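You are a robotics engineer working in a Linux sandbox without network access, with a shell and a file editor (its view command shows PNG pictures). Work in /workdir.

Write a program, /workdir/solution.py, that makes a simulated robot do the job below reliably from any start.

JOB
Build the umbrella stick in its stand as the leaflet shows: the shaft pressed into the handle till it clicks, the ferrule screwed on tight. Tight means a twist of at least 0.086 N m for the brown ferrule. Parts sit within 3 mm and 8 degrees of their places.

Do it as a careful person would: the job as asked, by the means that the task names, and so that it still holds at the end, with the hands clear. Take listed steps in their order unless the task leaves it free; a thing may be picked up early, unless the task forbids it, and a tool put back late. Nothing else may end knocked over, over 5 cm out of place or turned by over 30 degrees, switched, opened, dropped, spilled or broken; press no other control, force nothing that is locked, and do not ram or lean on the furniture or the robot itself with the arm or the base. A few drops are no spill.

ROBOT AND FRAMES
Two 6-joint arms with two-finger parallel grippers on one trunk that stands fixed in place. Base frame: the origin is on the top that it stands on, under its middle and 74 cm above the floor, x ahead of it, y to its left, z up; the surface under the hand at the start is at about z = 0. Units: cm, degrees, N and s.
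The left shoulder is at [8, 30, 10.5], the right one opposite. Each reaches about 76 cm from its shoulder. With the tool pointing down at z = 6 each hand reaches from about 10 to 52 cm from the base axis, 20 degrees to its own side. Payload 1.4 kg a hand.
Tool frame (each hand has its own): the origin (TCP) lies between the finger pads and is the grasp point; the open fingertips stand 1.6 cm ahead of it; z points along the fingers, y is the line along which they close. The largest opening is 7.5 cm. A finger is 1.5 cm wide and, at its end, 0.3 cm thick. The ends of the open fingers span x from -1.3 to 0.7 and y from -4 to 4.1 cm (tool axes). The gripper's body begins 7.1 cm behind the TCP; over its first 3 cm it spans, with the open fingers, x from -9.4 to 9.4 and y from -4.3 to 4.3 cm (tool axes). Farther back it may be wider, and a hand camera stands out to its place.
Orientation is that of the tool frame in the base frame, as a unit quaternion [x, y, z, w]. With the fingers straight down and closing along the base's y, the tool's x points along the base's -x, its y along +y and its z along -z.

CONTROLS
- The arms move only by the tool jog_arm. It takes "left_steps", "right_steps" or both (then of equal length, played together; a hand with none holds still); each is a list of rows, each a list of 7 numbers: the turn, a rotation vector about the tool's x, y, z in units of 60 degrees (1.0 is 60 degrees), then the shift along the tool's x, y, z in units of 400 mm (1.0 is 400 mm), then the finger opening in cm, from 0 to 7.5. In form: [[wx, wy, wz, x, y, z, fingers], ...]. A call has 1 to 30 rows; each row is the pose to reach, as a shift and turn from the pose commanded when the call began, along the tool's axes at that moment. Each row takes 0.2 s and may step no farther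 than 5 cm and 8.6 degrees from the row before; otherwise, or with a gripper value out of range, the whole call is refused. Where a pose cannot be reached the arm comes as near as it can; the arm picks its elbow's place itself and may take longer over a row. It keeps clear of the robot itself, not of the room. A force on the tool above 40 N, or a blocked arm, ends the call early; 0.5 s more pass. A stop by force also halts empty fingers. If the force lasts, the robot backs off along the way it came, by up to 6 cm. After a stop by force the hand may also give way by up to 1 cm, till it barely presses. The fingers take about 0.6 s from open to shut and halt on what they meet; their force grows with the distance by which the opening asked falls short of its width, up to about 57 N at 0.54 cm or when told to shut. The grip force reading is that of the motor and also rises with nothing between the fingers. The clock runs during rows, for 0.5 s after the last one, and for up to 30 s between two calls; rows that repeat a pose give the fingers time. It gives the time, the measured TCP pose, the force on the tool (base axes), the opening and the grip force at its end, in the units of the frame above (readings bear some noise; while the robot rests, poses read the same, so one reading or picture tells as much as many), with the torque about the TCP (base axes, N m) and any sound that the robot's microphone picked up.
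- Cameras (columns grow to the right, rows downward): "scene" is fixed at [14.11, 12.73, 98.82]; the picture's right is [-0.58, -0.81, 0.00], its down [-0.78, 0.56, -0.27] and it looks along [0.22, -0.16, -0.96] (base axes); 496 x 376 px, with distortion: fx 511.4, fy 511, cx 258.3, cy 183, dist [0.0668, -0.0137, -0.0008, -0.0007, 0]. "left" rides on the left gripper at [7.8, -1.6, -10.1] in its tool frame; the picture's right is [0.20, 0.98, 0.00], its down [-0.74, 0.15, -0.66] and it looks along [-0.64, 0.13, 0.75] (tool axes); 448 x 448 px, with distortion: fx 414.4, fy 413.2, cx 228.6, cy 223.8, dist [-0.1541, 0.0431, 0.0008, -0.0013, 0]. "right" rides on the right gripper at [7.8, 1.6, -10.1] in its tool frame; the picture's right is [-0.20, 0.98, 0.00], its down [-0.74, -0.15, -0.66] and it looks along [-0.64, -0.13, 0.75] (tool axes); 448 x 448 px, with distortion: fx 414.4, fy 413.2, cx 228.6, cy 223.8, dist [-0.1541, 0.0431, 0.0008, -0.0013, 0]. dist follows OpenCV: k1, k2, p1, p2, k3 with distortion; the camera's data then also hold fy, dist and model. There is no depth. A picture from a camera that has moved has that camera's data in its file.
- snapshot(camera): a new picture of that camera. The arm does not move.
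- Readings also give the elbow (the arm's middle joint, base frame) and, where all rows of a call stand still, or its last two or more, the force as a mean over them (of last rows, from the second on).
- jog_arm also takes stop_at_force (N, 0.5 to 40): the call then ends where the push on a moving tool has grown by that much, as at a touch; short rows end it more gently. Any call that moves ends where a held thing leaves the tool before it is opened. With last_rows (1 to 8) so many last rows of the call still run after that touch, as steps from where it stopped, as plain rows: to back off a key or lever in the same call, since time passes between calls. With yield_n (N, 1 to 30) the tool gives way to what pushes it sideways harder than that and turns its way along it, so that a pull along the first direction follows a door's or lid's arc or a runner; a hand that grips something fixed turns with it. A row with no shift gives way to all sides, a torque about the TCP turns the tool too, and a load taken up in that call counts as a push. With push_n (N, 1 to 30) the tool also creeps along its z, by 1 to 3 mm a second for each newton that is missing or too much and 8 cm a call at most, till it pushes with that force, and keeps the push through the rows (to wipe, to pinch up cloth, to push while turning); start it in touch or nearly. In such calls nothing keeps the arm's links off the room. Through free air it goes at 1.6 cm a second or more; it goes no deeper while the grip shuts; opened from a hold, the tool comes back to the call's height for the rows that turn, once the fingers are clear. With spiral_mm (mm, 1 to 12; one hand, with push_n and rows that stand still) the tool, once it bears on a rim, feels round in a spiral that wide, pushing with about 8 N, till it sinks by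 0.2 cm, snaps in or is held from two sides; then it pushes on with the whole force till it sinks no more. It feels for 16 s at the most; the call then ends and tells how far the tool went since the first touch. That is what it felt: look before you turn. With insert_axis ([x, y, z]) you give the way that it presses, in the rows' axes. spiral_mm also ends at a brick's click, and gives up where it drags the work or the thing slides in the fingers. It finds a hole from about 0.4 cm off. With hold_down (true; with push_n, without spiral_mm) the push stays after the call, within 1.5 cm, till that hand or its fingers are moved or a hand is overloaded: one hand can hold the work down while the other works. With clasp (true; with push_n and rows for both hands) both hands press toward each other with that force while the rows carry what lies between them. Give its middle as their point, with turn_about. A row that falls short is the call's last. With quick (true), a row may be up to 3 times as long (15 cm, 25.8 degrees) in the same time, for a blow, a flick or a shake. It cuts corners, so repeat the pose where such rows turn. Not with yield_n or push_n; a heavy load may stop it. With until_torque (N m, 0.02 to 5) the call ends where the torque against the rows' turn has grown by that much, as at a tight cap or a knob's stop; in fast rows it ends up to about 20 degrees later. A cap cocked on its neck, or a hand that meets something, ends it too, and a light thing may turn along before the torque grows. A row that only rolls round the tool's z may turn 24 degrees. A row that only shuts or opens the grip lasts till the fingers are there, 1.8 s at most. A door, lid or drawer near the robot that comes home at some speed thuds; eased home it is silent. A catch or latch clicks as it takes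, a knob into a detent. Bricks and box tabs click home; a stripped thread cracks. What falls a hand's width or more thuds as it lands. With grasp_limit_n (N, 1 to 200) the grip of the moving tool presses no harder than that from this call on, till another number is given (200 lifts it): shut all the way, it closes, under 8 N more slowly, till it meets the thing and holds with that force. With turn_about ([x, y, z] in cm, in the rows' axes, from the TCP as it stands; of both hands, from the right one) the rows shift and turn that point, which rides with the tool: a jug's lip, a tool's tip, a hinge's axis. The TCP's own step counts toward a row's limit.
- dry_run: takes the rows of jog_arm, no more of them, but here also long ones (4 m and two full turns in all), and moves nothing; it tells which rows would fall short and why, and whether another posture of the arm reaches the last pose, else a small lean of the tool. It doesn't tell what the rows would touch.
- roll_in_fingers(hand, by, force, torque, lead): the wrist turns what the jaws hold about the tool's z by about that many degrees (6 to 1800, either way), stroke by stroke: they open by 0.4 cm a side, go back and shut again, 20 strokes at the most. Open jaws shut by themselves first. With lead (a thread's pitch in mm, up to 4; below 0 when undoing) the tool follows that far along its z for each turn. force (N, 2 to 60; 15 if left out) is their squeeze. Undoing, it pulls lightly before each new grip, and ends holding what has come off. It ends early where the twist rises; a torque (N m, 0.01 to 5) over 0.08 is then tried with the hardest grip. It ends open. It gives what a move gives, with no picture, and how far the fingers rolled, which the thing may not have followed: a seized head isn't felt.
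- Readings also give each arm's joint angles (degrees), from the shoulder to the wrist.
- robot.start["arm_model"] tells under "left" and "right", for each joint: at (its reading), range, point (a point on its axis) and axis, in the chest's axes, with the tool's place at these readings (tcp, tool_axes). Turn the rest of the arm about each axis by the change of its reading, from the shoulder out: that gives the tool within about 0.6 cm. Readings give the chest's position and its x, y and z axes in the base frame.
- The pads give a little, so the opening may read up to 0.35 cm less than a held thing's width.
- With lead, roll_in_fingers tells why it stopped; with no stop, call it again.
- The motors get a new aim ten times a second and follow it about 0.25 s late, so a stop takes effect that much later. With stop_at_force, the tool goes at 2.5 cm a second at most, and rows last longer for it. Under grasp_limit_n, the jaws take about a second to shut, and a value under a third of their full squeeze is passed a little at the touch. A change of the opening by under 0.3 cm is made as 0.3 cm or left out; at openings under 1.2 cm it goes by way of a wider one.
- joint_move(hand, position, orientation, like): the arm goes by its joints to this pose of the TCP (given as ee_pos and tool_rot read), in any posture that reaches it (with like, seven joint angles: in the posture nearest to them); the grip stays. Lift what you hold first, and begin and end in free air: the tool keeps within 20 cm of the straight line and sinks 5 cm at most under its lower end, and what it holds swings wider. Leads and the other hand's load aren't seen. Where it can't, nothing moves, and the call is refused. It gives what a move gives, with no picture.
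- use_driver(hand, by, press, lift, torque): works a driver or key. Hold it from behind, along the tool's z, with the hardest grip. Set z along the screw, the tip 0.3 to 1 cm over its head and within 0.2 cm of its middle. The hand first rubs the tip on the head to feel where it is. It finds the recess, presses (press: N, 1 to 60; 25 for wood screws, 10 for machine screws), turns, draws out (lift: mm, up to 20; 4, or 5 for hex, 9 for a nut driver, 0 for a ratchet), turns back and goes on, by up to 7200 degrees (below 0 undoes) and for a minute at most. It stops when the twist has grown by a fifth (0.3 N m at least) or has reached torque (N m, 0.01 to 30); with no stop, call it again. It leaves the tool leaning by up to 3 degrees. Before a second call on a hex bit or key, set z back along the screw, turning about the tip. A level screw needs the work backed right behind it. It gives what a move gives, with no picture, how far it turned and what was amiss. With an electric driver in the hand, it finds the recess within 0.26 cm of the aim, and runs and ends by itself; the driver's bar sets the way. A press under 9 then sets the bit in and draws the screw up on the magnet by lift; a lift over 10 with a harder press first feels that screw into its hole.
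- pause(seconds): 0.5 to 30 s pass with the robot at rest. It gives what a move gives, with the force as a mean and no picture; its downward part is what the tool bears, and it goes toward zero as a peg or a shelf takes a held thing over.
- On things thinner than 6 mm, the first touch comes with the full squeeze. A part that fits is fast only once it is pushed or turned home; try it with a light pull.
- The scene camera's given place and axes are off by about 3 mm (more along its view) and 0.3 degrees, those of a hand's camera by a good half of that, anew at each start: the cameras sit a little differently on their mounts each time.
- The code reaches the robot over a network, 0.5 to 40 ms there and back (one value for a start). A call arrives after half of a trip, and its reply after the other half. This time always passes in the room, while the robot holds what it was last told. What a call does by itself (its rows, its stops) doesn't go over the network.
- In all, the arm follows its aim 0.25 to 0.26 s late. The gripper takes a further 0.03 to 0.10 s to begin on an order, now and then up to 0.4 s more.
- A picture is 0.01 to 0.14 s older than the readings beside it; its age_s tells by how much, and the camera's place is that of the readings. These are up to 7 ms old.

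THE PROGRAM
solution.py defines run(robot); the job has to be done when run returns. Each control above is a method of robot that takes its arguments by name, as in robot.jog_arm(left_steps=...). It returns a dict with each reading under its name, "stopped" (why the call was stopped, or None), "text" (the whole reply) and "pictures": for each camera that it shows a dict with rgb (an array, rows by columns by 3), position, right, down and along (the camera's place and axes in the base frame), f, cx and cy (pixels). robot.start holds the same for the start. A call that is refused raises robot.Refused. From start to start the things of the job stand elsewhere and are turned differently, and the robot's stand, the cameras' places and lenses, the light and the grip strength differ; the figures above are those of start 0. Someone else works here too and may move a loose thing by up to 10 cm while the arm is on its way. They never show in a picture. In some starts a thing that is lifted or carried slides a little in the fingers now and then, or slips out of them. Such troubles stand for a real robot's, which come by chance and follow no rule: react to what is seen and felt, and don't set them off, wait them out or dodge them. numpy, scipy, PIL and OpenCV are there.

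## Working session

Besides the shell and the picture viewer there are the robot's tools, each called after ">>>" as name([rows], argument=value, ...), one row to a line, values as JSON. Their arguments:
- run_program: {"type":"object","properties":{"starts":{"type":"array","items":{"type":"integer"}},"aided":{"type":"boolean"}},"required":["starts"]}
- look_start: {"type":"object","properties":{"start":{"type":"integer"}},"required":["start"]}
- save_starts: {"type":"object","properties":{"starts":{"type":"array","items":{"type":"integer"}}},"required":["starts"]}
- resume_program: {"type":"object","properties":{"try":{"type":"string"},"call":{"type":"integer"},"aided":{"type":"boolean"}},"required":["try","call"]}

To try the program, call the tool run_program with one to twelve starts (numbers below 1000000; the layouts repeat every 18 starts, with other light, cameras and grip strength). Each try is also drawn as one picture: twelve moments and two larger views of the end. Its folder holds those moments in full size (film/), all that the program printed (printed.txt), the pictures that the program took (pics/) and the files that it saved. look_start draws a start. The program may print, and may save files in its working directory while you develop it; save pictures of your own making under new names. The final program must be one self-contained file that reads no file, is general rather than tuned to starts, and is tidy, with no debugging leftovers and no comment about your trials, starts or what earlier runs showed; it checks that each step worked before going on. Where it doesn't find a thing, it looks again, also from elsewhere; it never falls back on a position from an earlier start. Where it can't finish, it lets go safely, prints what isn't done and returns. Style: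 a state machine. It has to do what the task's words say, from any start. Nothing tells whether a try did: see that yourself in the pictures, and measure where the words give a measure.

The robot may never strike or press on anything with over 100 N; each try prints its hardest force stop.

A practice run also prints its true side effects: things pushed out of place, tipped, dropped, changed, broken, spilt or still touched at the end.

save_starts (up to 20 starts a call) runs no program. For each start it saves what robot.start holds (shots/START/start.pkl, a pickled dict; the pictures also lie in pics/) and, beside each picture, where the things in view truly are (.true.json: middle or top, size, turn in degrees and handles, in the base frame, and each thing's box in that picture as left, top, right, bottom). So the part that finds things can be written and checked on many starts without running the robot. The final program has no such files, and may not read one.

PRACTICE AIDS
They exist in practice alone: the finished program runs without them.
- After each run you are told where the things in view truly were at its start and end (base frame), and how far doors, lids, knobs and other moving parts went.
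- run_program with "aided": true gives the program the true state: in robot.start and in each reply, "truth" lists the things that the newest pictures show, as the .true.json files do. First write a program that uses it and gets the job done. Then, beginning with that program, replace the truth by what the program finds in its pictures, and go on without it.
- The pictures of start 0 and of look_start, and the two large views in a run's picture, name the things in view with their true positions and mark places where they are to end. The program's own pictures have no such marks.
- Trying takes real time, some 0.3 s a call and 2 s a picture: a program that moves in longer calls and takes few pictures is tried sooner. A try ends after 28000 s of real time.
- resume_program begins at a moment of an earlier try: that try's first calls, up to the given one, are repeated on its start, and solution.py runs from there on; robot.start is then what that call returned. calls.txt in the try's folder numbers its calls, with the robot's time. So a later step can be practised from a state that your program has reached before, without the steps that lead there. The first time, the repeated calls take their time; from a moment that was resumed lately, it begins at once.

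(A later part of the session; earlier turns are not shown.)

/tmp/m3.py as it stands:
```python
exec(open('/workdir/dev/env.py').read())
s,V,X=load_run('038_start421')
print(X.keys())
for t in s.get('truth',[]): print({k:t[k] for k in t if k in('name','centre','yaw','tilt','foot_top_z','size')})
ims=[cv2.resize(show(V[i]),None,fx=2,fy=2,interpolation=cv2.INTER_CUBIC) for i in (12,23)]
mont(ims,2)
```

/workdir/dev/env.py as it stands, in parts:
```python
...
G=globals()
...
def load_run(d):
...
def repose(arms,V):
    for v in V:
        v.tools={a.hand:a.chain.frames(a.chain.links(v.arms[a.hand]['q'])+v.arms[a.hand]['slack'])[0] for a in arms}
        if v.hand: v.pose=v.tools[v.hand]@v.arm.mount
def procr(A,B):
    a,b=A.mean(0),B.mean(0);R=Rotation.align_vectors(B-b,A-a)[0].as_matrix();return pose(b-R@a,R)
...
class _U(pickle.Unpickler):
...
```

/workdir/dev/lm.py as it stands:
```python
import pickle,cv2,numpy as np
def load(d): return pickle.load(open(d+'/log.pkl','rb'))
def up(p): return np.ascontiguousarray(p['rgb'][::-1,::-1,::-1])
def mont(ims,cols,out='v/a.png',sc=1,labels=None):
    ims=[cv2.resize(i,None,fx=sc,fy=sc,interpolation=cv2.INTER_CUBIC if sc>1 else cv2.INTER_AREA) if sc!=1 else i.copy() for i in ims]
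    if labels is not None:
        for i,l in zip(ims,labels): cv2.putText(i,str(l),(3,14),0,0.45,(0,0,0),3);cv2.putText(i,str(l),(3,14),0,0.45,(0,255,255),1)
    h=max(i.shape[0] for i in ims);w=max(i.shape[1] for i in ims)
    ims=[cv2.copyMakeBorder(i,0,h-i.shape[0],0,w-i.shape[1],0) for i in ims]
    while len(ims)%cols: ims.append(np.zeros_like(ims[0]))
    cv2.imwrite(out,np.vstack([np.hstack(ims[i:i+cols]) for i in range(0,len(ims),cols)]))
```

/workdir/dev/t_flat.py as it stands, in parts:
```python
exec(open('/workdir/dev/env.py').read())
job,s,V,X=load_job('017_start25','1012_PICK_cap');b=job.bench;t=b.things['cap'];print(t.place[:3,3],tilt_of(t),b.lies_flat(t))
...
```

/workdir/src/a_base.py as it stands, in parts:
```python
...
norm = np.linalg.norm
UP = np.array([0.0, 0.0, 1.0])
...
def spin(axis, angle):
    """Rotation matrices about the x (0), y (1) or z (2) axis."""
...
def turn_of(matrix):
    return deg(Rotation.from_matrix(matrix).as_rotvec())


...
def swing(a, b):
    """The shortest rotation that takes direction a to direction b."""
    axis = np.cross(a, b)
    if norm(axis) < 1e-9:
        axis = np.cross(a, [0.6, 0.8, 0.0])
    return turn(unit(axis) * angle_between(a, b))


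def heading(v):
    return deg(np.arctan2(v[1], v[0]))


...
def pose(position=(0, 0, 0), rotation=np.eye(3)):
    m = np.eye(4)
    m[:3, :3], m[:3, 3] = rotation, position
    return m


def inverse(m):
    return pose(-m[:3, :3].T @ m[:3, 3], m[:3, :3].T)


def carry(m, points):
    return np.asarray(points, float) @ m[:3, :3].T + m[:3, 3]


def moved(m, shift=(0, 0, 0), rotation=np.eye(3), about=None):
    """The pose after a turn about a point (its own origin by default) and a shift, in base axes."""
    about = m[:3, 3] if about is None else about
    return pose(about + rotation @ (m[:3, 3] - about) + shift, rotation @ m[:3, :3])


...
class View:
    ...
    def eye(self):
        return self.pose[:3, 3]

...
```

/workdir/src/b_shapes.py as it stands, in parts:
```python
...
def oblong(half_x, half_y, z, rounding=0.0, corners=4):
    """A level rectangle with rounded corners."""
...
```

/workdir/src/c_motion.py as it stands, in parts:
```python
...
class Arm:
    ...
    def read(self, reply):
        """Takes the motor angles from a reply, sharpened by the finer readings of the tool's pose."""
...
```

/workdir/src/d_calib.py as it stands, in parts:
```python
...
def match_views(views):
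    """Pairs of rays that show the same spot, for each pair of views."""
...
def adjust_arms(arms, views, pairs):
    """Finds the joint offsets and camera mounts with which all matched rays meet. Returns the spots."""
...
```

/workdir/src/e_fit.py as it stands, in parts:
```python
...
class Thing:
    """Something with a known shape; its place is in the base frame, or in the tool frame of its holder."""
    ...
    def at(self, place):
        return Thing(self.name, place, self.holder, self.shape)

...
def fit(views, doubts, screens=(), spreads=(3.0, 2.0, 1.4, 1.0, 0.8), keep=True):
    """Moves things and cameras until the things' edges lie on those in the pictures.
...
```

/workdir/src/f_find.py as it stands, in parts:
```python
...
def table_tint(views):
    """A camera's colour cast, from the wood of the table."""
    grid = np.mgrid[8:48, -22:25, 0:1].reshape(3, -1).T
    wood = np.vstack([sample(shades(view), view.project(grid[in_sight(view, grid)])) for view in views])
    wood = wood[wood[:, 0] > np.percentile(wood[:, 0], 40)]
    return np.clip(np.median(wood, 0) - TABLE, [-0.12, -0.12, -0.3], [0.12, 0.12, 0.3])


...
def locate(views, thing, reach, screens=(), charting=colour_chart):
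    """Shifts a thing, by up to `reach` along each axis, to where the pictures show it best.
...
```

View /workdir/v/a.png

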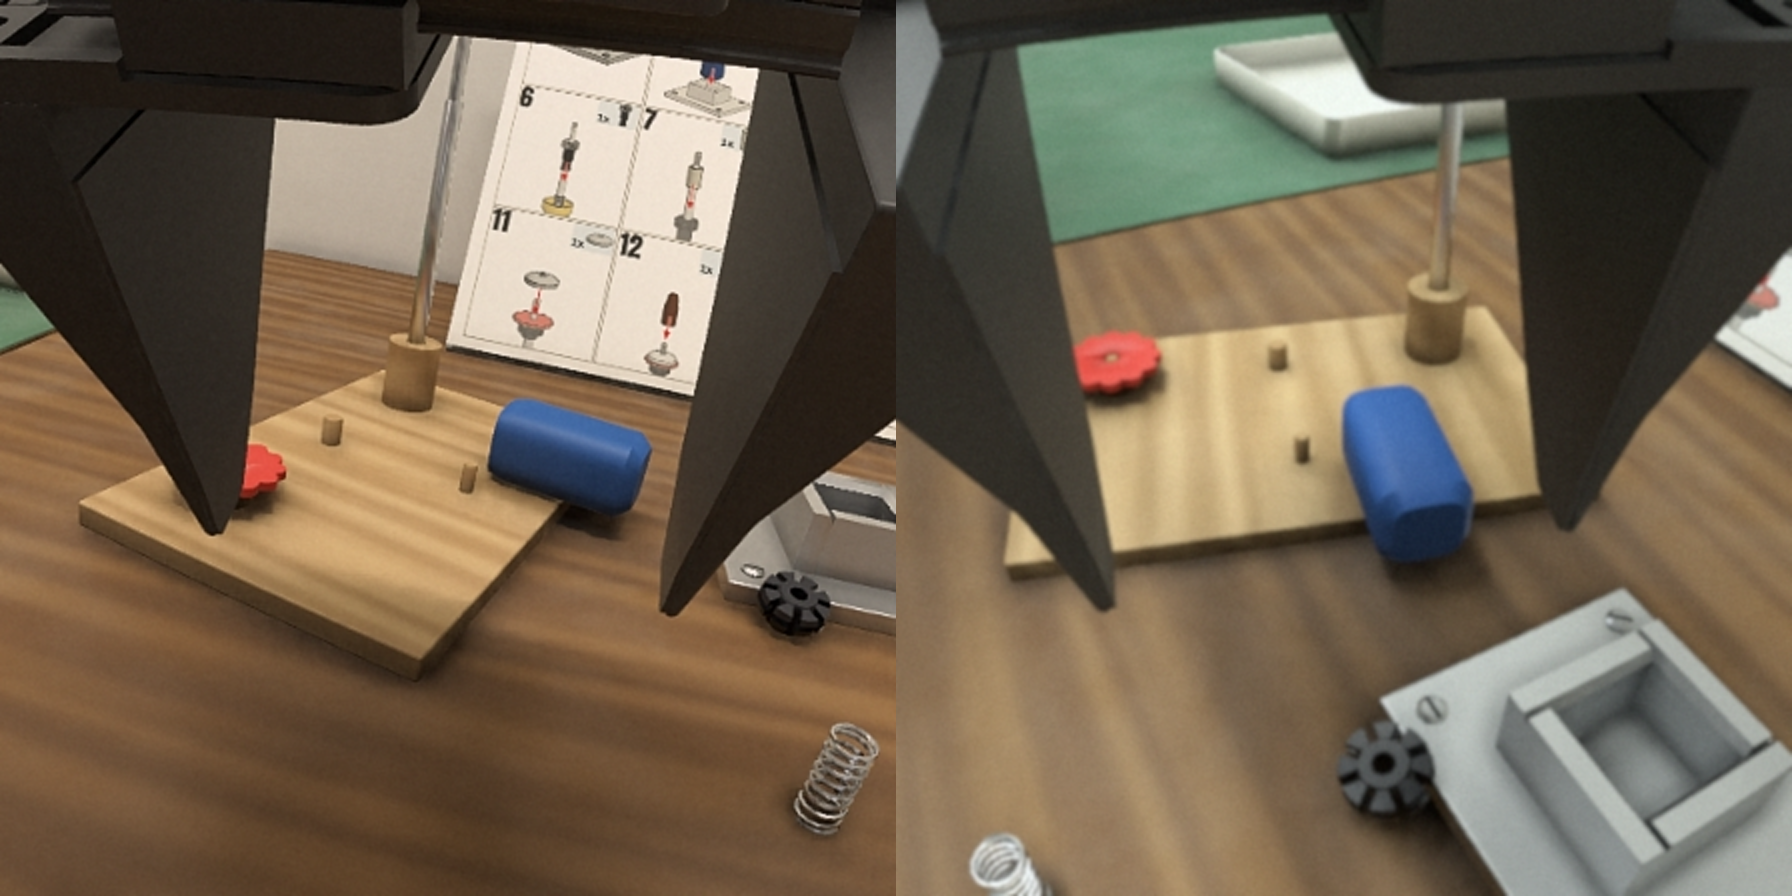

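```bash
cd /workdir && python /tmp/m3.py | cut -c1-220 | grep -i -E "board|stand|peg" | head; grep -h "calibrated" runs/03[468]_*/log.txt | cut -c1-230 | head -40
```

```text
{'name': 'shell board', 'centre': [35.0, -31.0, 0.5], 'size': [17.0, 22.0, 0.9], 'yaw': -90.0, 'tilt': 0, 'foot_top_z': [0.0, 0.9]}
[53 102s] calibrated 22 5816 [array([-1.5 ,  0.87, -0.71,  1.7 , -0.63, -2.33]), array([ 1.51,  0.44, -0.62, -1.4 ,  1.21,  3.06])] [ 0.19 -1.22  0.  ] [array([29.92,  0.12]), array([ 26.45, -14.35]), array([30.06, 15.91])]
[53 106s] calibrated 22 7280 [array([ 0.  ,  0.3 , -0.33, -1.28,  0.16,  0.16]), array([-0.39,  0.27, -0.45, -1.24, -0.62,  0.09])] [ 0.29 -0.88  0.  ] [array([30.51, -0.54]), array([ 29.92, -14.06]), array([24.94, 11.92])]
[53 106s] calibrated 22 6008 [array([ 0.88,  0.46, -0.74, -1.89, -0.62, -1.26]), array([-0.65,  0.4 ,  0.07,  0.32,  1.05, -2.59])] [-0.21 -0.86  0.  ] [array([30.31,  4.06]), array([31.06, -9.36]), array([34.37, 22.11])]
[53 103s] calibrated 22 8149 [array([-1.4 ,  0.04, -0.04,  1.15,  0.02, -0.15]), array([ 1.59,  0.16, -0.77, -1.57,  0.5 , -1.82])] [-0.17 -0.72  0.  ] [array([34.92,  5.17]), array([ 39.52, -10.08]), array([31.84, 20.94])]
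[53 105s] calibrated 22 10056 [array([ 1.46,  0.73, -0.44, -2.15,  1.25,  2.74]), array([-1.12,  0.2 ,  0.32,  0.36,  1.02,  2.27])] [ 0.35 -1.07  0.  ] [array([35.19,  3.81]), array([ 30.36, -13.96]), array([29.64, 20.98])]
[53 106s] calibrated 22 6995 [array([ 0.86,  0.52, -1.01, -0.61,  0.23,  0.49]), array([-1.19,  0.36, -0.41,  1.2 , -0.55, -2.65])] [-0.16 -0.91  0.  ] [array([34.96,  4.02]), array([ 34.78, -10.96]), array([27.31, 18.33])]
[54 112s] calibrated 22 7952 [array([ 2.45,  0.68, -1.28, -4.19, -0.72,  4.46]), array([-2.51,  0.49,  0.13,  2.35,  1.47,  1.83])] [-0.21 -1.74  0.  ] [array([30.22, -1.9 ]), array([30.65, 10.93]), array([ 25.12, -16.78])]
[53 104s] calibrated 22 6444 [array([ 1.19,  0.68, -0.88,  0.65,  0.81,  2.08]), array([-0.85,  0.31, -0.29,  2.14,  0.58, -2.38])] [ 0.23 -0.86  0.  ] [array([34.47,  3.86]), array([ 34.22, -11.17]), array([40.71, 21.11])]
[53 104s] calibrated 22 8060 [array([ 0.72,  0.03, -0.01,  1.11,  0.22,  1.72]), array([-0.92,  0.49, -0.23,  3.42, -0.76,  0.38])] [ 0.05 -1.31  0.  ] [array([33.85,  4.27]), array([ 33.76, -10.69]), array([29.29, 18.53])]
[54 107s] calibrated 22 9067 [array([-1.57,  0.34, -0.15,  1.03,  0.48, -0.76]), array([ 2.04,  0.24, -0.62, -2.78,  1.43,  0.21])] [ 0.42 -0.5   0.  ] [array([35.26,  0.33]), array([ 32.09, -17.36]), array([37.45, 16.84])]
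[53 106s] calibrated 22 5406 [array([ 1.73,  0.15, -0.3 , -4.56, -1.66,  0.43]), array([-2.12,  0.81, -0.4 ,  2.46,  1.74,  2.08])] [-1.23 -0.51  0.  ] [array([35.39,  3.21]), array([ 26.51, -12.03]), array([34.26, 20.39])]
[53 103s] calibrated 22 6322 [array([ 0.16,  0.25, -0.1 ,  1.82,  1.86, -1.86]), array([ 0.05,  0.27, -0.34,  1.  , -0.5 ,  6.  ])] [ 0.16 -1.11  0.  ] [array([34.14,  5.  ]), array([ 37.57, -11.47]), array([32.61, 19.3 ])]
[54 109s] calibrated 22 6594 [array([ 0.92,  0.25, -0.29,  1.22,  0.35,  1.64]), array([-1.06,  0.4 , -0.11,  3.35, -0.78,  0.2 ])] [ 0.01 -1.24  0.  ] [array([33.93,  4.13]), array([ 33.7 , -10.85]), array([29.35, 18.42])]
[54 104s] calibrated 22 9505 [array([-1.35,  0.35, -0.19,  0.95,  0.65, -0.77]), array([ 1.82, -0.06, -0.43, -2.78,  1.43,  0.07])] [ 0.5  -0.69  0.  ] [array([35.23,  0.16]), array([ 32.02, -17.48]), array([37.53, 16.71])]
[54 108s] calibrated 22 5688 [array([ 1.86,  0.26, -0.63, -4.4 , -1.39,  0.41]), array([-2.2 ,  0.81, -0.47,  2.48,  1.76,  2.15])] [-0.52 -0.91  0.  ] [array([35.48,  3.15]), array([ 26.55, -12.07]), array([35.15, 20.92])]
[53 102s] calibrated 22 9412 [array([ 0.26,  0.24, -0.17,  1.87,  1.86, -1.89]), array([ 0.1 ,  0.22, -0.21,  0.96, -0.53,  5.91])] [ 0.1  -1.24  0.  ] [array([34.17,  4.97]), array([ 37.65, -11.49]), array([32.63, 19.21])]
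[54 102s] calibrated 22 7289 [array([ 0.16,  0.43, -0.3 , -2.6 , -0.2 ,  0.98]), array([-0.97,  0.68, -0.24, -1.55, -1.81, -2.18])] [-0.19 -1.24  0.  ] [array([35.66, -0.69]), array([ 33.61, -15.63]), array([36.33, 16.81])]
[53 103s] calibrated 22 7591 [array([ 0.03,  0.31, -0.92,  3.23,  0.87, -1.45]), array([ 0.7 ,  0.08, -0.73,  2.3 ,  1.07,  0.46])] [ 0.09 -0.39  0.  ] [array([34.04,  4.74]), array([ 28.72, -10.99]), array([35.61, 21.43])]
[53 102s] calibrated 22 7473 [array([ 1.08,  0.41, -0.68, -2.96,  0.6 , -0.41]), array([-0.74,  0.28, -0.55, -0.68,  1.04,  2.33])] [ 0.13 -0.87  0.  ] [array([30.74, -0.95]), array([ 27.97, -18.18]), array([31.41, 17.37])]
[56 112s] calibrated 22 5432 [array([ 0.53,  0.44, -0.35, -1.2 ,  0.13, -0.03]), array([-1.75,  0.66, -0.19,  1.1 , -2.09,  5.61])] [-0.23 -1.26  0.  ] [array([34.91,  4.39]), array([ 39.01, -12.16]), array([40.37, 20.08])]
[53 100s] calibrated 22 7792 [array([ 0.59,  0.3 , -0.47, -1.88,  0.82,  2.37]), array([-1.09,  0.41, -0.37, -0.55, -1.33,  0.86])] [ 0.11 -1.17  0.  ] [array([30.36, -0.64]), array([ 32.25, -16.05]), array([30.52, 14.33])]
[54 105s] calibrated 22 7207 [array([-0.53,  0.52, -0.68,  1.29,  0.37,  0.53]), array([ 0.96,  0.26, -0.19, -0.98,  0.35, -4.43])] [-0.2  -0.81  0.  ] [array([34.77,  4.82]), array([ 36.67, -13.04]), array([32.55, 24.68])]
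[53 102s] calibrated 22 6156 [array([-1.52,  0.84, -0.72,  1.76, -0.71, -2.29]), array([ 1.65,  0.31, -0.48, -1.46,  1.16,  2.94])] [ 0.06 -1.19  0.  ] [array([29.87,  0.13]), array([ 26.55, -14.41]), array([29.98, 15.92])]
[53 107s] calibrated 22 9086 [array([-0.15,  0.11, -0.24, -1.22,  0.06,  0.26]), array([-0.14,  0.37, -0.56, -1.2 , -0.51, -0.41])] [ 0.05 -0.92  0.  ] [array([30.46, -0.4 ]), array([ 29.98, -13.98]), array([24.82, 12.04])]
[53 109s] calibrated 22 4888 [array([ 1.83,  0.31, -0.53, -4.46, -1.53,  0.55]), array([-2.25,  0.98, -0.77,  2.67,  1.76,  2.17])] [-1.78 -1.53  0.  ] [array([35.41,  3.11]), array([ 26.47, -12.09]), array([34.44, 20.04])]
[53 104s] calibrated 22 4015 [array([ 1.01,  0.16, -0.29, -3.22,  0.66, -0.46]), array([-0.62,  0.37, -0.66, -0.7 ,  1.07,  2.24])] [ 0.11 -0.91  0.  ] [array([30.78, -0.85]), array([ 28.1 , -18.12]), array([31.5 , 17.47])]
[56 115s] calibrated 22 7174 [array([ 0.54,  0.16,  0.02, -1.32, -0.01, -0.02]), array([-1.61,  0.44,  0.05,  1.06, -2.11,  5.74])] [-0.24 -1.15  0.  ] [array([34.86,  4.41]), array([ 38.99, -12.16]), array([40.29, 20.11])]
[53 104s] calibrated 22 8557 [array([ 0.57,  0.29, -0.49, -1.82,  0.83,  2.24]), array([-1.13,  0.25, -0.24, -0.59, -1.51,  0.61])] [ 0.06 -1.03  0.  ] [array([30.44, -0.66]), array([ 32.24, -16.04]), array([30.64, 14.31])]
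[53 104s] calibrated 22 5546 [array([-0.42,  0.69, -0.87,  1.32,  0.36,  0.55]), array([ 0.84,  0.38, -0.49, -0.76,  0.33, -4.46])] [-0.16 -0.92  0.  ] [array([34.72,  4.73]), array([ 36.6 , -13.13]), array([32.51, 24.5 ])]
[53 103s] calibrated 22 5798 [array([-1.56,  0.54, -0.44,  1.59, -0.65, -2.29]), array([ 1.75,  0.29, -0.61, -1.43,  1.38,  2.99])] [ 0.07 -1.12  0.  ] [array([29.89,  0.22]), array([ 26.64, -14.33]), array([29.97, 16.01])]
[54 111s] calibrated 22 5363 [array([ 0.01, -0.  , -0.4 , -1.09,  0.21,  0.28]), array([-0.23, -0.01, -0.31, -1.2 , -0.49, -0.35])] [ 0.22 -0.83  0.  ] [array([30.35, -0.51]), array([ 29.87, -14.15]), array([24.82, 11.97])]
[53 111s] calibrated 22 6371 [array([ 0.79,  0.49, -0.85, -1.81, -0.65, -1.27]), array([-0.57,  0.44, -0.18,  0.54,  1.04, -2.46])] [-0.49 -0.79  0.  ] [array([30.28,  4.05]), array([31.28, -9.31]), array([34.44, 22.13])]
[53 101s] calibrated 22 5446 [array([-1.49,  0.02, -0.1 ,  1.19,  0.01, -0.16]), array([ 1.67,  0.29, -1.1 , -1.44,  0.64, -2.14])] [-0.19 -0.63  0.  ] [array([34.98,  5.18]), array([ 39.58, -10.02]), array([31.85, 20.95])]
[54 105s] calibrated 22 6310 [array([ 1.34,  0.81, -0.61, -2.  ,  1.14,  2.59]), array([-1.08,  0.2 ,  0.34,  0.34,  0.92,  2.48])] [ 0.38 -1.09  0.  ] [array([35.18,  3.86]), array([ 30.42, -13.89]), array([29.58, 21.06])]
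[53 106s] calibrated 22 6498 [array([ 0.91,  0.6 , -0.96, -0.71,  0.26,  0.43]), array([-1.29,  0.46, -0.39,  1.08, -0.57, -2.53])] [-0.19 -0.79  0.  ] [array([35.01,  4.  ]), array([ 34.81, -10.99]), array([27.31, 18.35])]
[55 114s] calibrated 22 8343 [array([ 2.35,  0.66, -1.28, -4.19, -0.69,  4.53]), array([-2.45,  0.61,  0.07,  2.23,  1.58,  1.58])] [-0.08 -1.62  0.  ] [array([30.45, -1.99]), array([30.68, 10.97]), array([ 25.34, -16.79])]
```

```bash
cd /workdir && cat src/e_fit.py | cut -c1-140; sed -n 1,175p src/f_find.py | cut -c1-140; nproc
```

```text
# ------------------------------------------------------------------- fitting shapes to pictures

class Thing:
    """Something with a known shape; its place is in the base frame, or in the tool frame of its holder."""

    def __init__(self, name, place, holder=None, shape=None):
        self.name, self.shape = name, shape or SHAPES[name]
        self.place, self.holder = place, holder

    def at(self, place):
        return Thing(self.name, place, self.holder, self.shape)

    def frame(self, view):
        return view.tools[self.holder.hand] if self.holder else np.eye(4)

    def seen_at(self, view):
        return self.frame(view) @ self.place


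@functools.lru_cache(6)
def gradients(view):
    """A picture's slopes to the right and downward, and how large they are from grain alone."""
    smooth = cv2.GaussianBlur((view.rgb / np.float32(128)) ** 1.4, (0, 0), 0.7)
    gain = 2.5 / (cv2.GaussianBlur(smooth.mean(2), (0, 0), 6)[..., None] + 0.04) ** 0.6
    dx, dy = cv2.Scharr(smooth, -1, 1, 0) * gain, cv2.Scharr(smooth, -1, 0, 1) * gain
    return dx, dy, max(float(np.percentile(norm(dx[::2, ::2], axis=2), 45)), 0.6)


def ribbing(view, thing):
    """How much each pixel of a hand picture looks like the turns of a coil about a thing's axis, from 0 to 1."""
    foot, top = view.project(carry(thing.seen_at(view), [0 * UP, UP]))
    size, length = (view.width, view.height), int(np.clip(0.4 * norm(top - foot), 4, 20)) // 2 * 2 + 1
    level = cv2.getRotationMatrix2D(tuple(foot), heading(top - foot), 1.0)
    grey = np.log(cv2.GaussianBlur(view.rgb.astype(np.float32).mean(2), (0, 0), 0.7) + 30)
    slope = cv2.Sobel(cv2.warpAffine(grey, level, size, borderMode=cv2.BORDER_REPLICATE), -1, 1, 0) / 8
    rises, falls = (cv2.dilate(np.maximum(way * slope, 0), np.ones((1, length))) for way in (1, -1))
    ribs = cv2.erode(np.minimum(rises, falls), np.ones((1, length - 2))) ** 2
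    ribs /= ribs + max(0.012 ** 2, 9 * np.percentile(slope ** 2, 60))
    return cv2.warpAffine(ribs, level, size, flags=cv2.WARP_INVERSE_MAP | cv2.INTER_LINEAR)


def shadowed(view, points, balls):
    """Which points a camera cannot see for some balls."""
    centres, radii = balls
    sights, lengths = unit(points - view.eye), norm(points - view.eye, axis=-1)
    along = sights @ (centres - view.eye).T
    return np.any((norm(centres - view.eye, axis=1) ** 2 - along ** 2 < radii ** 2) & (along < lengths[..., None]), -1)


def in_sight(view, points, screens=()):
    """Which points lie in the picture, and behind no hand, no arm and no other thing."""
    own = view.arm and view.arm.hand
    quads = [carry(view.tools[hand], finger_quads(round(opening, 1), 0.1 if hand == own else 0.18))
             for hand, opening in view.openings.items()]
    quads += [carry(thing.seen_at(view), thing.shape.quads) for thing in screens]
    hidden = [shadowed(view, points, balls) for balls in view.balls]
    hidden.append(blocked(view.eye, points, np.concatenate(quads)))
    return view.inside(view.project(points)) & ~np.any(hidden, 0)


def contour(view, thing, screens=(), spacing=2.5):
    """The edges that a thing should show: points, pixels, outward normals, and which are rims."""
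    place = thing.seen_at(view)
    eye = carry(inverse(place), view.eye)
    points, tangents, outward, rim = thing.shape.outline(eye, spacing * norm(eye - thing.shape.middle) / view.focal[0])
    points, tangents, outward = carry(place, points), tangents @ place[:3, :3].T, outward @ place[:3, :3].T
    pixels = view.project(points)
    normals = unit(view.project(points + 0.01 * tangents) - pixels)[:, ::-1] * [1, -1]
    normals *= np.where(np.sum(normals * (view.project(points + 0.01 * outward) - pixels), 1) < 0, -1, 1)[:, None]
    seen = in_sight(view, points, screens)
    return points[seen], pixels[seen], normals[seen], rim[seen]


def edge_peaks(view, thing, pixels, normals, reach):
    """Offsets and strengths (n, k) of the edges that the picture has along each normal of a thing."""
    offsets = np.arange(-reach, reach + 0.1, 0.5)
    along = normals[:, None, None, ::-1] * [1, -1] * np.array([-1.3, 0, 1.3])[:, None]
    spots = pixels[:, None, None] + normals[:, None, None] * offsets[:, None, None] + along
    *slopes, grain = gradients(view)
    if thing.name == "spring" and thing.holder:
        ribs = cv2.GaussianBlur(ribbing(view, thing), (0, 0), 1.0)
        slopes, grain = [cv2.Scharr(ribs, -1, *way)[..., None] for way in ((1, 0), (0, 1))], 1.0
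    dx, dy = (sample(slope, spots).mean(2) for slope in slopes)
    across = norm(dx * normals[:, None, :1] + dy * normals[:, None, 1:], axis=2)
    lengthwise = norm(dy * normals[:, None, :1] - dx * normals[:, None, 1:], axis=2)
    before, here, after = across[:, :-2], across[:, 1:-1], across[:, 2:]
    finer = 0.25 * (after - before) / np.maximum(2 * here - before - after, 1e-6)
    clean = np.maximum(here - 0.8 * lengthwise[:, 1:-1] - grain, 0)
    return offsets[1:-1] + np.clip(finer, -0.3, 0.3), (here > before) * (here >= after) * clean / (clean + 4 * grain)


def fit(views, doubts, screens=(), spreads=(3.0, 2.0, 1.4, 1.0, 0.8), keep=True):
    """Moves things and cameras until the things' edges lie on those in the pictures.

    `doubts` gives, for each thing and view, how far it may shift along and turn about each axis.
    Returns for each thing and view the share of its edges that were found.
    """
    things = [item for item in doubts if isinstance(item, Thing)]
    items = things + list(views)
    doubt = np.concatenate([np.broadcast_to(doubts.get(item, 1e-4), 6) for item in items])
    total, support = np.zeros(len(doubt)), {}
    before = [(view.pose, dict(view.tools)) for view in views]
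    for spread in spreads:
        rows, offsets, strengths = [], [], []
        for (j, view), (i, thing) in itertools.product(enumerate(views, len(things)), enumerate(things)):
            others = [other for other in (*things, *screens) if other is not thing]
            points, pixels, normals, rim = contour(view, thing, others)
            support[thing, view] = 0.0
            if len(points) < 6:
                continue
            offset, strength = edge_peaks(view, thing, pixels, normals, 2 * spread + 1.5)
            slopes = (view.project(points[:, None] + 0.01 * np.eye(3)) - pixels[:, None]) / 0.01
            pull = np.sum(slopes * normals[:, None], 2)
            row, axes = np.zeros((len(points), len(doubt))), thing.frame(view)[:3, :3]
            arms = points - carry(thing.seen_at(view), thing.shape.middle)
            row[:, 6 * i:6 * i + 6] = np.c_[pull @ axes, rad(np.cross(arms, pull)) @ axes]
            if thing.holder is None or thing.holder is not view.arm:
                row[:, 6 * j:6 * j + 6] = -np.c_[pull, rad(np.cross(points - view.eye, pull))]
            rows.append(row), offsets.append(offset), strengths.append(strength)
            if rim.any():
                support[thing, view] = np.mean(np.max(strength * (abs(offset) < 1.3), 1)[rim])
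        if not rows:
            break
        rows, offsets, strengths = map(np.concatenate, (rows, offsets, strengths))
        step = np.zeros(len(doubt))
        for _ in range(5):
            weights = strengths ** 2 * np.exp(-0.5 * ((offsets - (rows @ step)[:, None]) / spread) ** 2)
            sums = weights.sum(1) + 1e-9
            weighted = rows * (sums / (sums + 0.15))[:, None]
            step = np.linalg.solve(weighted.T @ rows + np.diag(doubt ** -2.0),
                                   weighted.T @ ((weights * offsets).sum(1) / sums) - total / doubt ** 2)
        total += step
        for item, change in zip(items, step.reshape(-1, 6)):
            if isinstance(item, Thing):
                item.place = moved(item.place, change[:3], turn(change[3:]), carry(item.place, item.shape.middle))
            else:
                item.correct(change)
    if not keep:
        for view, old in zip(views, before):
            view.pose, view.tools = old
    return support


# -------------------------------------------------------------------------------- finding things

# A shade is (log red/green, log green/blue, log brightness); a colour is a list of ranges of shades.
TABLE = np.array([0.29, 0.33, 4.62])
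GREY = [((-0.08, -0.06, 4.3), (0.15, 0.19, 6.0))]
BLACK = [((-0.1, -0.1, 2.0), (0.18, 0.19, 4.5)), ((0.1, 0.05, 2.0), (0.35, 0.34, 3.7))]
COLOURS = {"stand": [((-0.08, -0.06, 4.5), (0.12, 0.14, 6.0))], "board": [((0.1, 0.36, 4.5), (0.25, 0.62, 6.0))],
           "handle": [((-0.8, -0.8, 3.0), (-0.15, -0.18, 5.4))], "shaft": [((-0.1, -0.1, 2.0), (0.4, 0.6, 6.0))],
           "cup": [((0.12, 0.75, 3.3), (0.42, 2.5, 5.4))], "ferrule": [((0.45, 0.38, 3.0), (0.75, 0.85, 4.7))],
           "washer": [((-0.8, 0.15, 3.2), (-0.12, 0.7, 5.2))], "rosette": [((0.7, -0.1, 3.3), (1.6, 0.4, 5.3))],
           "table": [((0.22, 0.2, 3.6), (0.42, 0.44, 4.85))], "fingers": [((-0.1, -0.1, 2.0), (0.35, 0.34, 4.7))],
           "spring": GREY, "sleeve": GREY, "cap": GREY, "runner": BLACK, "notch": BLACK}
CONTRASTS = {"stand": (-3.5, -3.5, 0.5), "board": (-7.0, 7.0, 2.3)}      # from the table's shade to a plate's
SURE = 0.6
VIEW_DOUBT = np.repeat([0.06, 0.1], 3)
WORK_AREA = np.array([[-2.0, -38.0], [60.0, 44.0]])


@functools.lru_cache(6)
def shades(view):
    logs = np.log(cv2.GaussianBlur(view.rgb.astype(np.float32), (0, 0), 1.0 if view.arm else 0.4) + 8)
    return np.dstack([logs[..., 0] - logs[..., 1], logs[..., 1] - logs[..., 2], logs.mean(2)])


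def table_tint(views):
    """A camera's colour cast, from the wood of the table."""
    grid = np.mgrid[8:48, -22:25, 0:1].reshape(3, -1).T
    wood = np.vstack([sample(shades(view), view.project(grid[in_sight(view, grid)])) for view in views])
    wood = wood[wood[:, 0] > np.percentile(wood[:, 0], 40)]
    return np.clip(np.median(wood, 0) - TABLE, [-0.12, -0.12, -0.3], [0.12, 0.12, 0.3])


@functools.lru_cache(8)
def layers(view, name):
    """A picture's shades, and as a fourth layer how well each pixel has a thing's colour, from 0 to 1."""
    image = shades(view) - view.tint.astype(np.float32)
    beyond = [np.sum((np.maximum(np.maximum(low - image, image - high), 0) / np.float32([0.06, 0.07, 0.25])) ** 2, 2)
              for low, high in np.float32(COLOURS[name])]
    return np.dstack([image, 1 / (1 + np.min(beyond, 0)) ** 2])


def looks(view, thing):
    """The layers by which a thing is known; a spring in the fingers goes by its ribs."""
    if thing.name == "spring" and thing.holder:
        return ribbing(view, thing)[..., None] * np.float32([0.25, 0, 0, 1])
    return layers(view, thing.name)


def all_round(edges, normals):
    """The mean of some edges' strengths (..., n), lessened where one side of the outline has none."""
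    sides = np.maximum(normals @ circle(1, 0, 6)[:, :2].T - 0.3, 0)
    return np.sqrt(edges.mean(-1) * np.exp(np.log((edges @ sides + 0.4) / (sides.sum(0) + 1)).mean(-1)))


def colour_chart(view, thing, reach, screens):
    """How well a thing's outline and colour fit a picture at shifts of up to `reach` pixels, and the chart's step."""
    place, step = thing.seen_at(view), np.clip(reach / 14, 0.6, 2.2)
    eye = carry(inverse(place), view.eye)
    size = thing.shape.radius * view.focal[0] / norm(eye - thing.shape.middle)
    _, pixels, normals, rim = contour(view, thing, screens, np.clip(size / 7, 1.0, 8.0))
    skin = carry(place, thing.shape.skin(eye, 30))
    skin = view.project(skin[in_sight(view, skin, screens)])
    if rim.sum() < 8 or len(skin) < 4:
        return None
    gap = 2.2 if view.arm else 1.3
    beside = carry(inverse(place) @ view.pose, 300 * view.rays(pixels + gap * normals))
    outer = np.flatnonzero(rim & ~blocked(eye, beside, thing.shape.quads))
    outer = outer[::len(outer) // 120 + 1]
    if len(outer) < 8:
        return None
    image, line = looks(view, thing), np.arange(-int(reach / step) - 1, int(reach / step) + 2) * step
    shifts = np.stack(np.meshgrid(line, line), -1)[:, :, None]
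    inner, out = (sample(image, shifts + (pixels + way * gap * normals)[outer]) for way in (-1, 1))
    contrast = np.sum(((inner - out)[..., :3] / np.float32((0.1, 0.12, 0.3))) ** 2, -1)
    edges = contrast / (contrast + 1) * (0.25 + 0.75 * inner[..., 3])
    if thing.name != "shaft":
        edges *= 1 - 0.4 * out[..., 3]
    filling = np.sqrt(sample(image, shifts + skin)[..., 3].mean(-1))
    return all_round(edges, normals[outer]) * filling * (1 - np.exp(-len(outer) / 8)), step


@functools.lru_cache(4)
def edge_layers(view):
    """How clearly an edge runs through each pixel, for each of twelve directions across it."""
    dx, dy, grain = gradients(view)
    xx, xy, yy = (np.einsum("ijk,ijk->ij", a, b) for a, b in ((dx, dx), (dx, dy), (dy, dy)))
    ways = np.float32(circle(1, 0, 24)[:12, :2])
    across, found = [np.sqrt(abs(c * c * xx + 2 * c * s * xy + s * s * yy)) for c, s in ways], []
    for k, way in enumerate(np.round(1.2 * ways).astype(int)):
        clean = np.maximum(across[k] - 0.8 * across[k - 6] - np.float32(grain), 0)
        clean *= across[k] >= np.maximum(np.roll(across[k], way, (1, 0)), np.roll(across[k], -way, (1, 0)))
        found.append(cv2.GaussianBlur(cv2.dilate(clean / (clean + np.float32(4 * grain)), None), (0, 0), 0.7))
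    return np.array(found)


def edge_chart(view, thing, reach, screens):
    """How well a thing's edges lie on a picture's at shifts of up to `reach` pixels, and the chart's step."""
    _, pixels, normals, _ = contour(view, thing, screens, 4.0)
    if len(pixels) < 10:
        return None
    edges, size = edge_layers(view), (2 * int(reach) + 3,) * 2
    ways = np.round(deg(np.arctan2(normals[:, 1], normals[:, 0])) / 15).astype(int) % 12
    patches = [cv2.getRectSubPix(edges[way], size, tuple(pixel)) for way, pixel in zip(ways, pixels)]
    return all_round(np.dstack(patches), normals), 1.0


def joint_chart(view, thing, reach, screens):
    """How well both a thing's colour and its edges fit a picture."""
    colour, edges = (charting(view, thing, reach, screens) for charting in (colour_chart, edge_chart))
    if colour is None or edges is None:
        return None
    line = (np.arange(len(edges[0])) - len(edges[0]) // 2) / colour[1] + len(colour[0]) // 2
    return np.sqrt(edges[0] * sample(np.float32(colour[0]), np.stack(np.meshgrid(line, line), -1))), 1.0


def locate(views, thing, reach, screens=(), charting=colour_chart):
    """Shifts a thing, by up to `reach` along each axis, to where the pictures show it best.

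    Returns its score there, from 0 to 1, and the views that had it in sight.
    """
    pitch, most = (0.04, 22) if charting is edge_chart else (0.06, 14 if min(reach) else 24)
    counts = [0 if r == 0 else int(np.clip(r / pitch, 3, most)) for r in reach]
    grid = np.stack(np.meshgrid(*[np.linspace(-1, 1, 2 * n + 1) for n in counts]), -1).reshape(-1, 3)
    scores, used = np.zeros(len(grid)), []
    for view in views:
        middle = carry(thing.seen_at(view), thing.shape.middle)
        if (middle - view.eye) @ view.pose[:3, 2] < 5:
            continue
        shifts = view.project(middle + grid * reach @ thing.frame(view)[:3, :3].T) - view.project(middle)
        chart, step = charting(view, thing, abs(shifts).max(), screens) or (None, None)
        if chart is not None:
            scores += sample(chart.astype(np.float32), shifts / step + len(chart) // 2)
            used.append(view)
    if not used:
        return 0.0, used
    best = np.argmax(scores * (1 - 0.06 * np.sum((grid * np.sign(reach)) ** 2, 1)))
    thing.place = moved(thing.place, grid[best] * reach)
    return scores[best] / len(used), used


def align(view, hand):
    """Shifts a watching camera so that it shows the fingers of the other hand where they are."""
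    tool, opening = view.tools[hand], view.openings.pop(hand)
    fingers = Thing("fingers", tool, shape=Shape(*finger_lofts(opening, 0.0, FINGER[2:])))
    if locate([view], fingers, (1.2, 1.2, 1.2), charting=joint_chart)[0] > 0.25:
        locate([view], fingers, (0.16, 0.16, 0.16), charting=edge_chart)
        view.correct(np.r_[(tool - fingers.place)[:3, 3], 0, 0, 0])
    view.openings[hand] = opening


def find_foot(views, rod, screens):
    """Slides a held rod, which can only have sunk, to where its sides are seen to end. Returns whether it did."""
    sunk = carry(inverse(rod.place), TIP)[2] - PARTS[rod.name].grip
    levels, evidence = np.arange(int(20 * max(sunk + 0.5, 0)), -90, -1) * 0.05, 0
    for view in views:
        axis = carry(rod.seen_at(view), np.outer(levels, UP))
        side = rod.shape.radius * unit(np.cross(axis[0] - axis[1], view.eye - axis))
        pixels = view.project([axis + side, axis - side])
        edges = sample(edge_layers(view)[round(heading(pixels[0, 0] - pixels[1, 0]) / 15) % 12], pixels)
        evidence += in_sight(view, axis, screens) * (np.where(levels > 0, edges.mean(0), edges.min(0)) - 0.25)
    gains = np.cumsum(evidence) - evidence[levels >= 0].sum()
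    if gains.max() > 3:
        rod.place = rod.place @ pose(UP * levels[gains.argmax()])
    return gains.max() > 3


def find_anew(views, thing, screens):
    """Moves a thing that fits some picture badly to a clearly better place nearby. Returns whether there is one."""
    scores = [locate([view], thing.at(thing.place), (0.05, 0.05, 0.05), screens, edge_chart) for view in views]
    scores, other = [score for score, used in scores if used] or [1.0], thing.at(thing.place)
    if min(scores) < 0.5 and locate(views, other, (0.9, 0.9, 0.3), screens, edge_chart)[0] > np.mean(scores) + 0.06:
        thing.place = other.place
        return True
2
```

```bash
cd /workdir && cp -r src /tmp/src_bak_038 && cat > /tmp/prep.py <<'E'
exec(open('/workdir/dev/env.py').read())
def prep(d):
    fn=f'/tmp/lv_{d}.pkl'
    if os.path.exists(fn): return
    s,V,X=load_run(d);job=_U(open(glob.glob(f'/workdir/runs/{d}/ck_*SURVEY_None*')[0],'rb')).load()[0];rig,b=job.rig,job.bench;A={a.hand:a for a in rig.arms}
    H=[v for v in V if v.hand and v.call>rig.calls][:22]
    for v in H: v.arm=A[v.hand];v.rec=None
    repose(rig.arms,H)
    adjust_arms(rig.arms,H,match_views(H))
    for a in rig.arms:
        own=[v for v in H if v.arm is a];t=table_tint(own)*[1,1,0]
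        for v in own: v.tint=t
    for v in H: v.rgb=cv2.imencode('.png',v.rgb)[1]
    pickle.dump((rig.arms,H,[(t.name,t.place) for t in b.things.values()]),open(fn,'wb'))
for d in sys.argv[1:]:
    try: prep(d)
    except Exception as e: print(d,repr(e))
E
L=$(cd runs; ls -d 034_* 036_* 038_*); A=$(echo "$L" | awk 'NR%2==0'); B=$(echo "$L" | awk 'NR%2==1')
time (OMP_NUM_THREADS=1 python /tmp/prep.py $A & OMP_NUM_THREADS=1 python /tmp/prep.py $B; wait) 2>&1 | tail; ls /tmp/lv_*.pkl | wc -l
```

```text
36
real	2m2.858s
user	3m50.312s
sys	0m8.708s
```

```bash
cd /workdir && cat > /tmp/lv.py <<'E'
exec(open('/workdir/dev/env.py').read())
def level_new(arms, views, fixtures):
    seen, guess = [], np.eye(4)
    for fixture in fixtures:
        expected, options = fixture.place, []
        for angle in (0, -3, 3):
            option = fixture.at(moved(guess @ expected, rotation=spin(2, angle)))
            locate(views, option, (3.5, 3.5, 1.5) if not seen else (2, 2, 1.5))
            options.append(option)
        if seen: options.append(fixture.at(guess @ expected))
        scored=[]
        for option in options:
            good = locate(views, option, (0.6, 0.6, 0.6), charting=edge_chart)[1]
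            if len(good) >= 2:
                fit(good, {option: [0.5, 0.5, 0.5, 1.5, 1.5, 3]}, spreads=(5, 4, 3, 2, 1.4, 1))
                scored.append((locate(good, option.at(option.place), (0.1,)*3, charting=edge_chart)[0], option.place))
        print('   ',fixture.name,np.array([s for s,_ in scored]))
        fixture.place = max(scored, key=lambda o: o[0], default=(0, guess @ expected))[1]
        if scored:
            guess = guess if seen else fixture.place @ inverse(expected)
            seen.append(carry(fixture.place, oblong(*fixture.shape.points[:, :2].max(0), 0)))
    middle = np.vstack(seen).mean(0)
    normal = np.linalg.svd(np.vstack(seen) - middle)[2][2]
    change = moved(np.eye(4), -UP * middle[2], swing(normal * np.sign(normal[2]), UP), middle)
    for view in views:
        view.pose, view.tools = change @ view.pose, {hand: change @ tool for hand, tool in view.tools.items()}
    for fixture in fixtures:
        place = change @ fixture.place
        fixture.place = pose(place[:3, 3] * [1, 1, 0], spin(2, heading(place[:3, 0])))
    return change
for fn in sys.argv[2:]:
    for nm in sys.argv[1].split(','):
        f=G[nm]
        arms,H,fx=_U(open(fn,'rb')).load()
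        for v in H: v.rgb=cv2.imdecode(v.rgb,1)
        F=[Thing(n,p) for n,p in fx];t=time.time()
        ch=f(arms,H,F);t=time.time()-t
        P=np.vstack([carry(p,oblong(4,4,0)) for n,p in fx]);Q=np.vstack([carry(x.place,oblong(4,4,0)) for x in F]);M=procr(P,Q)
        print(fn[8:-4],nm[6:],turn_of(ch[:3,:3])[:2],'yaw %.1f res %.2f'%(turn_of(M[:3,:3])[2],norm(carry(M,P)-Q,axis=1).max()),np.array([locate(H,x.at(x.place),(0.2,)*3,charting=edge_chart)[0] for x in F]),'%.0fs'%t,flush=True)
E
A=$(ls /tmp/lv_*.pkl | awk 'NR%2==0'); B=$(ls /tmp/lv_*.pkl | awk 'NR%2==1')
time (OMP_NUM_THREADS=1 python /tmp/lv.py level_arms $A >/tmp/o1 2>&1 & OMP_NUM_THREADS=1 python /tmp/lv.py level_arms $B > /tmp/o2 2>&1; wait); cat /tmp/o1 /tmp/o2 | sort | cut -c1-120
```

```text
034_start375 arms [ 0.19 -1.22] yaw 1.0 res 0.12 [0.68 0.68 0.71] 3s
034_start376 arms [ 0.29 -0.88] yaw -0.3 res 0.11 [0.67 0.67 0.69] 2s
034_start377 arms [-0.21 -0.86] yaw -0.9 res 0.04 [0.61 0.66 0.62] 3s
034_start378 arms [-0.17 -0.72] yaw 1.4 res 0.08 [0.7  0.66 0.67] 4s
034_start379 arms [ 0.35 -1.07] yaw -1.5 res 0.10 [0.68 0.65 0.65] 2s
034_start380 arms [-0.16 -0.91] yaw -1.0 res 0.08 [0.63 0.64 0.64] 3s
034_start381 arms [-0.21 -1.74] yaw -3.1 res 0.12 [0.63 0.63 0.66] 2s
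034_start382 arms [ 0.23 -0.86] yaw -1.0 res 0.16 [0.74 0.71 0.71] 2s
034_start383 arms [ 0.05 -1.31] yaw -0.5 res 0.08 [0.7  0.67 0.69] 4s
034_start384 arms [ 0.42 -0.5 ] yaw 1.4 res 0.14 [0.65 0.63 0.65] 3s
034_start385 arms [-1.23 -0.51] yaw -1.9 res 0.80 [0.65 0.58 0.42] 2s
034_start386 arms [ 0.16 -1.11] yaw 0.5 res 0.09 [0.71 0.68 0.7 ] 4s
036_start401 arms [ 0.01 -1.24] yaw -0.9 res 0.05 [0.64 0.65 0.63] 4s
036_start402 arms [ 0.5  -0.69] yaw 1.0 res 0.12 [0.67 0.62 0.69] 3s
036_start403 arms [-0.52 -0.91] yaw -2.9 res 0.16 [0.64 0.58 0.56] 2s
036_start404 arms [ 0.1  -1.24] yaw 0.6 res 0.09 [0.69 0.72 0.74] 4s
036_start405 arms [-0.19 -1.24] yaw -0.2 res 0.10 [0.66 0.71 0.66] 2s
036_start406 arms [ 0.09 -0.39] yaw 0.5 res 0.12 [0.67 0.64 0.68] 3s
036_start407 arms [ 0.13 -0.87] yaw -1.0 res 0.09 [0.69 0.65 0.64] 2s
036_start408 arms [-0.23 -1.26] yaw -1.0 res 0.08 [0.63 0.64 0.59] 5s
036_start409 arms [ 0.11 -1.17] yaw -0.4 res 0.06 [0.65 0.67 0.65] 4s
036_start410 arms [-0.2  -0.81] yaw 0.6 res 0.09 [0.65 0.64 0.62] 3s
036_start411 arms [ 0.06 -1.19] yaw 1.4 res 0.06 [0.7  0.67 0.65] 3s
036_start412 arms [ 0.05 -0.92] yaw -0.1 res 0.06 [0.66 0.7  0.68] 3s
038_start421 arms [-1.78 -1.53] yaw -1.8 res 0.75 [0.56 0.53 0.39] 3s
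038_start425 arms [ 0.11 -0.91] yaw -0.8 res 0.06 [0.69 0.66 0.64] 2s
038_start426 arms [-0.24 -1.15] yaw -1.1 res 0.06 [0.68 0.65 0.63] 5s
038_start427 arms [ 0.06 -1.03] yaw -0.7 res 0.05 [0.62 0.65 0.64] 3s
038_start428 arms [-0.16 -0.92] yaw 1.0 res 0.16 [0.75 0.7  0.65] 3s
038_start429 arms [ 0.07 -1.12] yaw 1.6 res 0.04 [0.64 0.65 0.63] 3s
038_start430 arms [ 0.22 -0.83] yaw -0.2 res 0.09 [0.6  0.65 0.62] 3s
038_start431 arms [-0.49 -0.79] yaw -0.9 res 0.23 [0.55 0.54 0.67] 2s
038_start432 arms [-0.19 -0.63] yaw 1.8 res 0.19 [0.65 0.69 0.64] 4s
038_start433 arms [ 0.38 -1.09] yaw -1.4 res 0.09 [0.69 0.66 0.67] 2s
038_start434 arms [-0.19 -0.79] yaw -0.7 res 0.06 [0.63 0.63 0.6 ] 3s
038_start435 arms [-0.08 -1.62] yaw -2.9 res 0.17 [0.56 0.58 0.6 ] 2s
real	1m12.996s
user	2m21.004s
sys	0m1.150s
```

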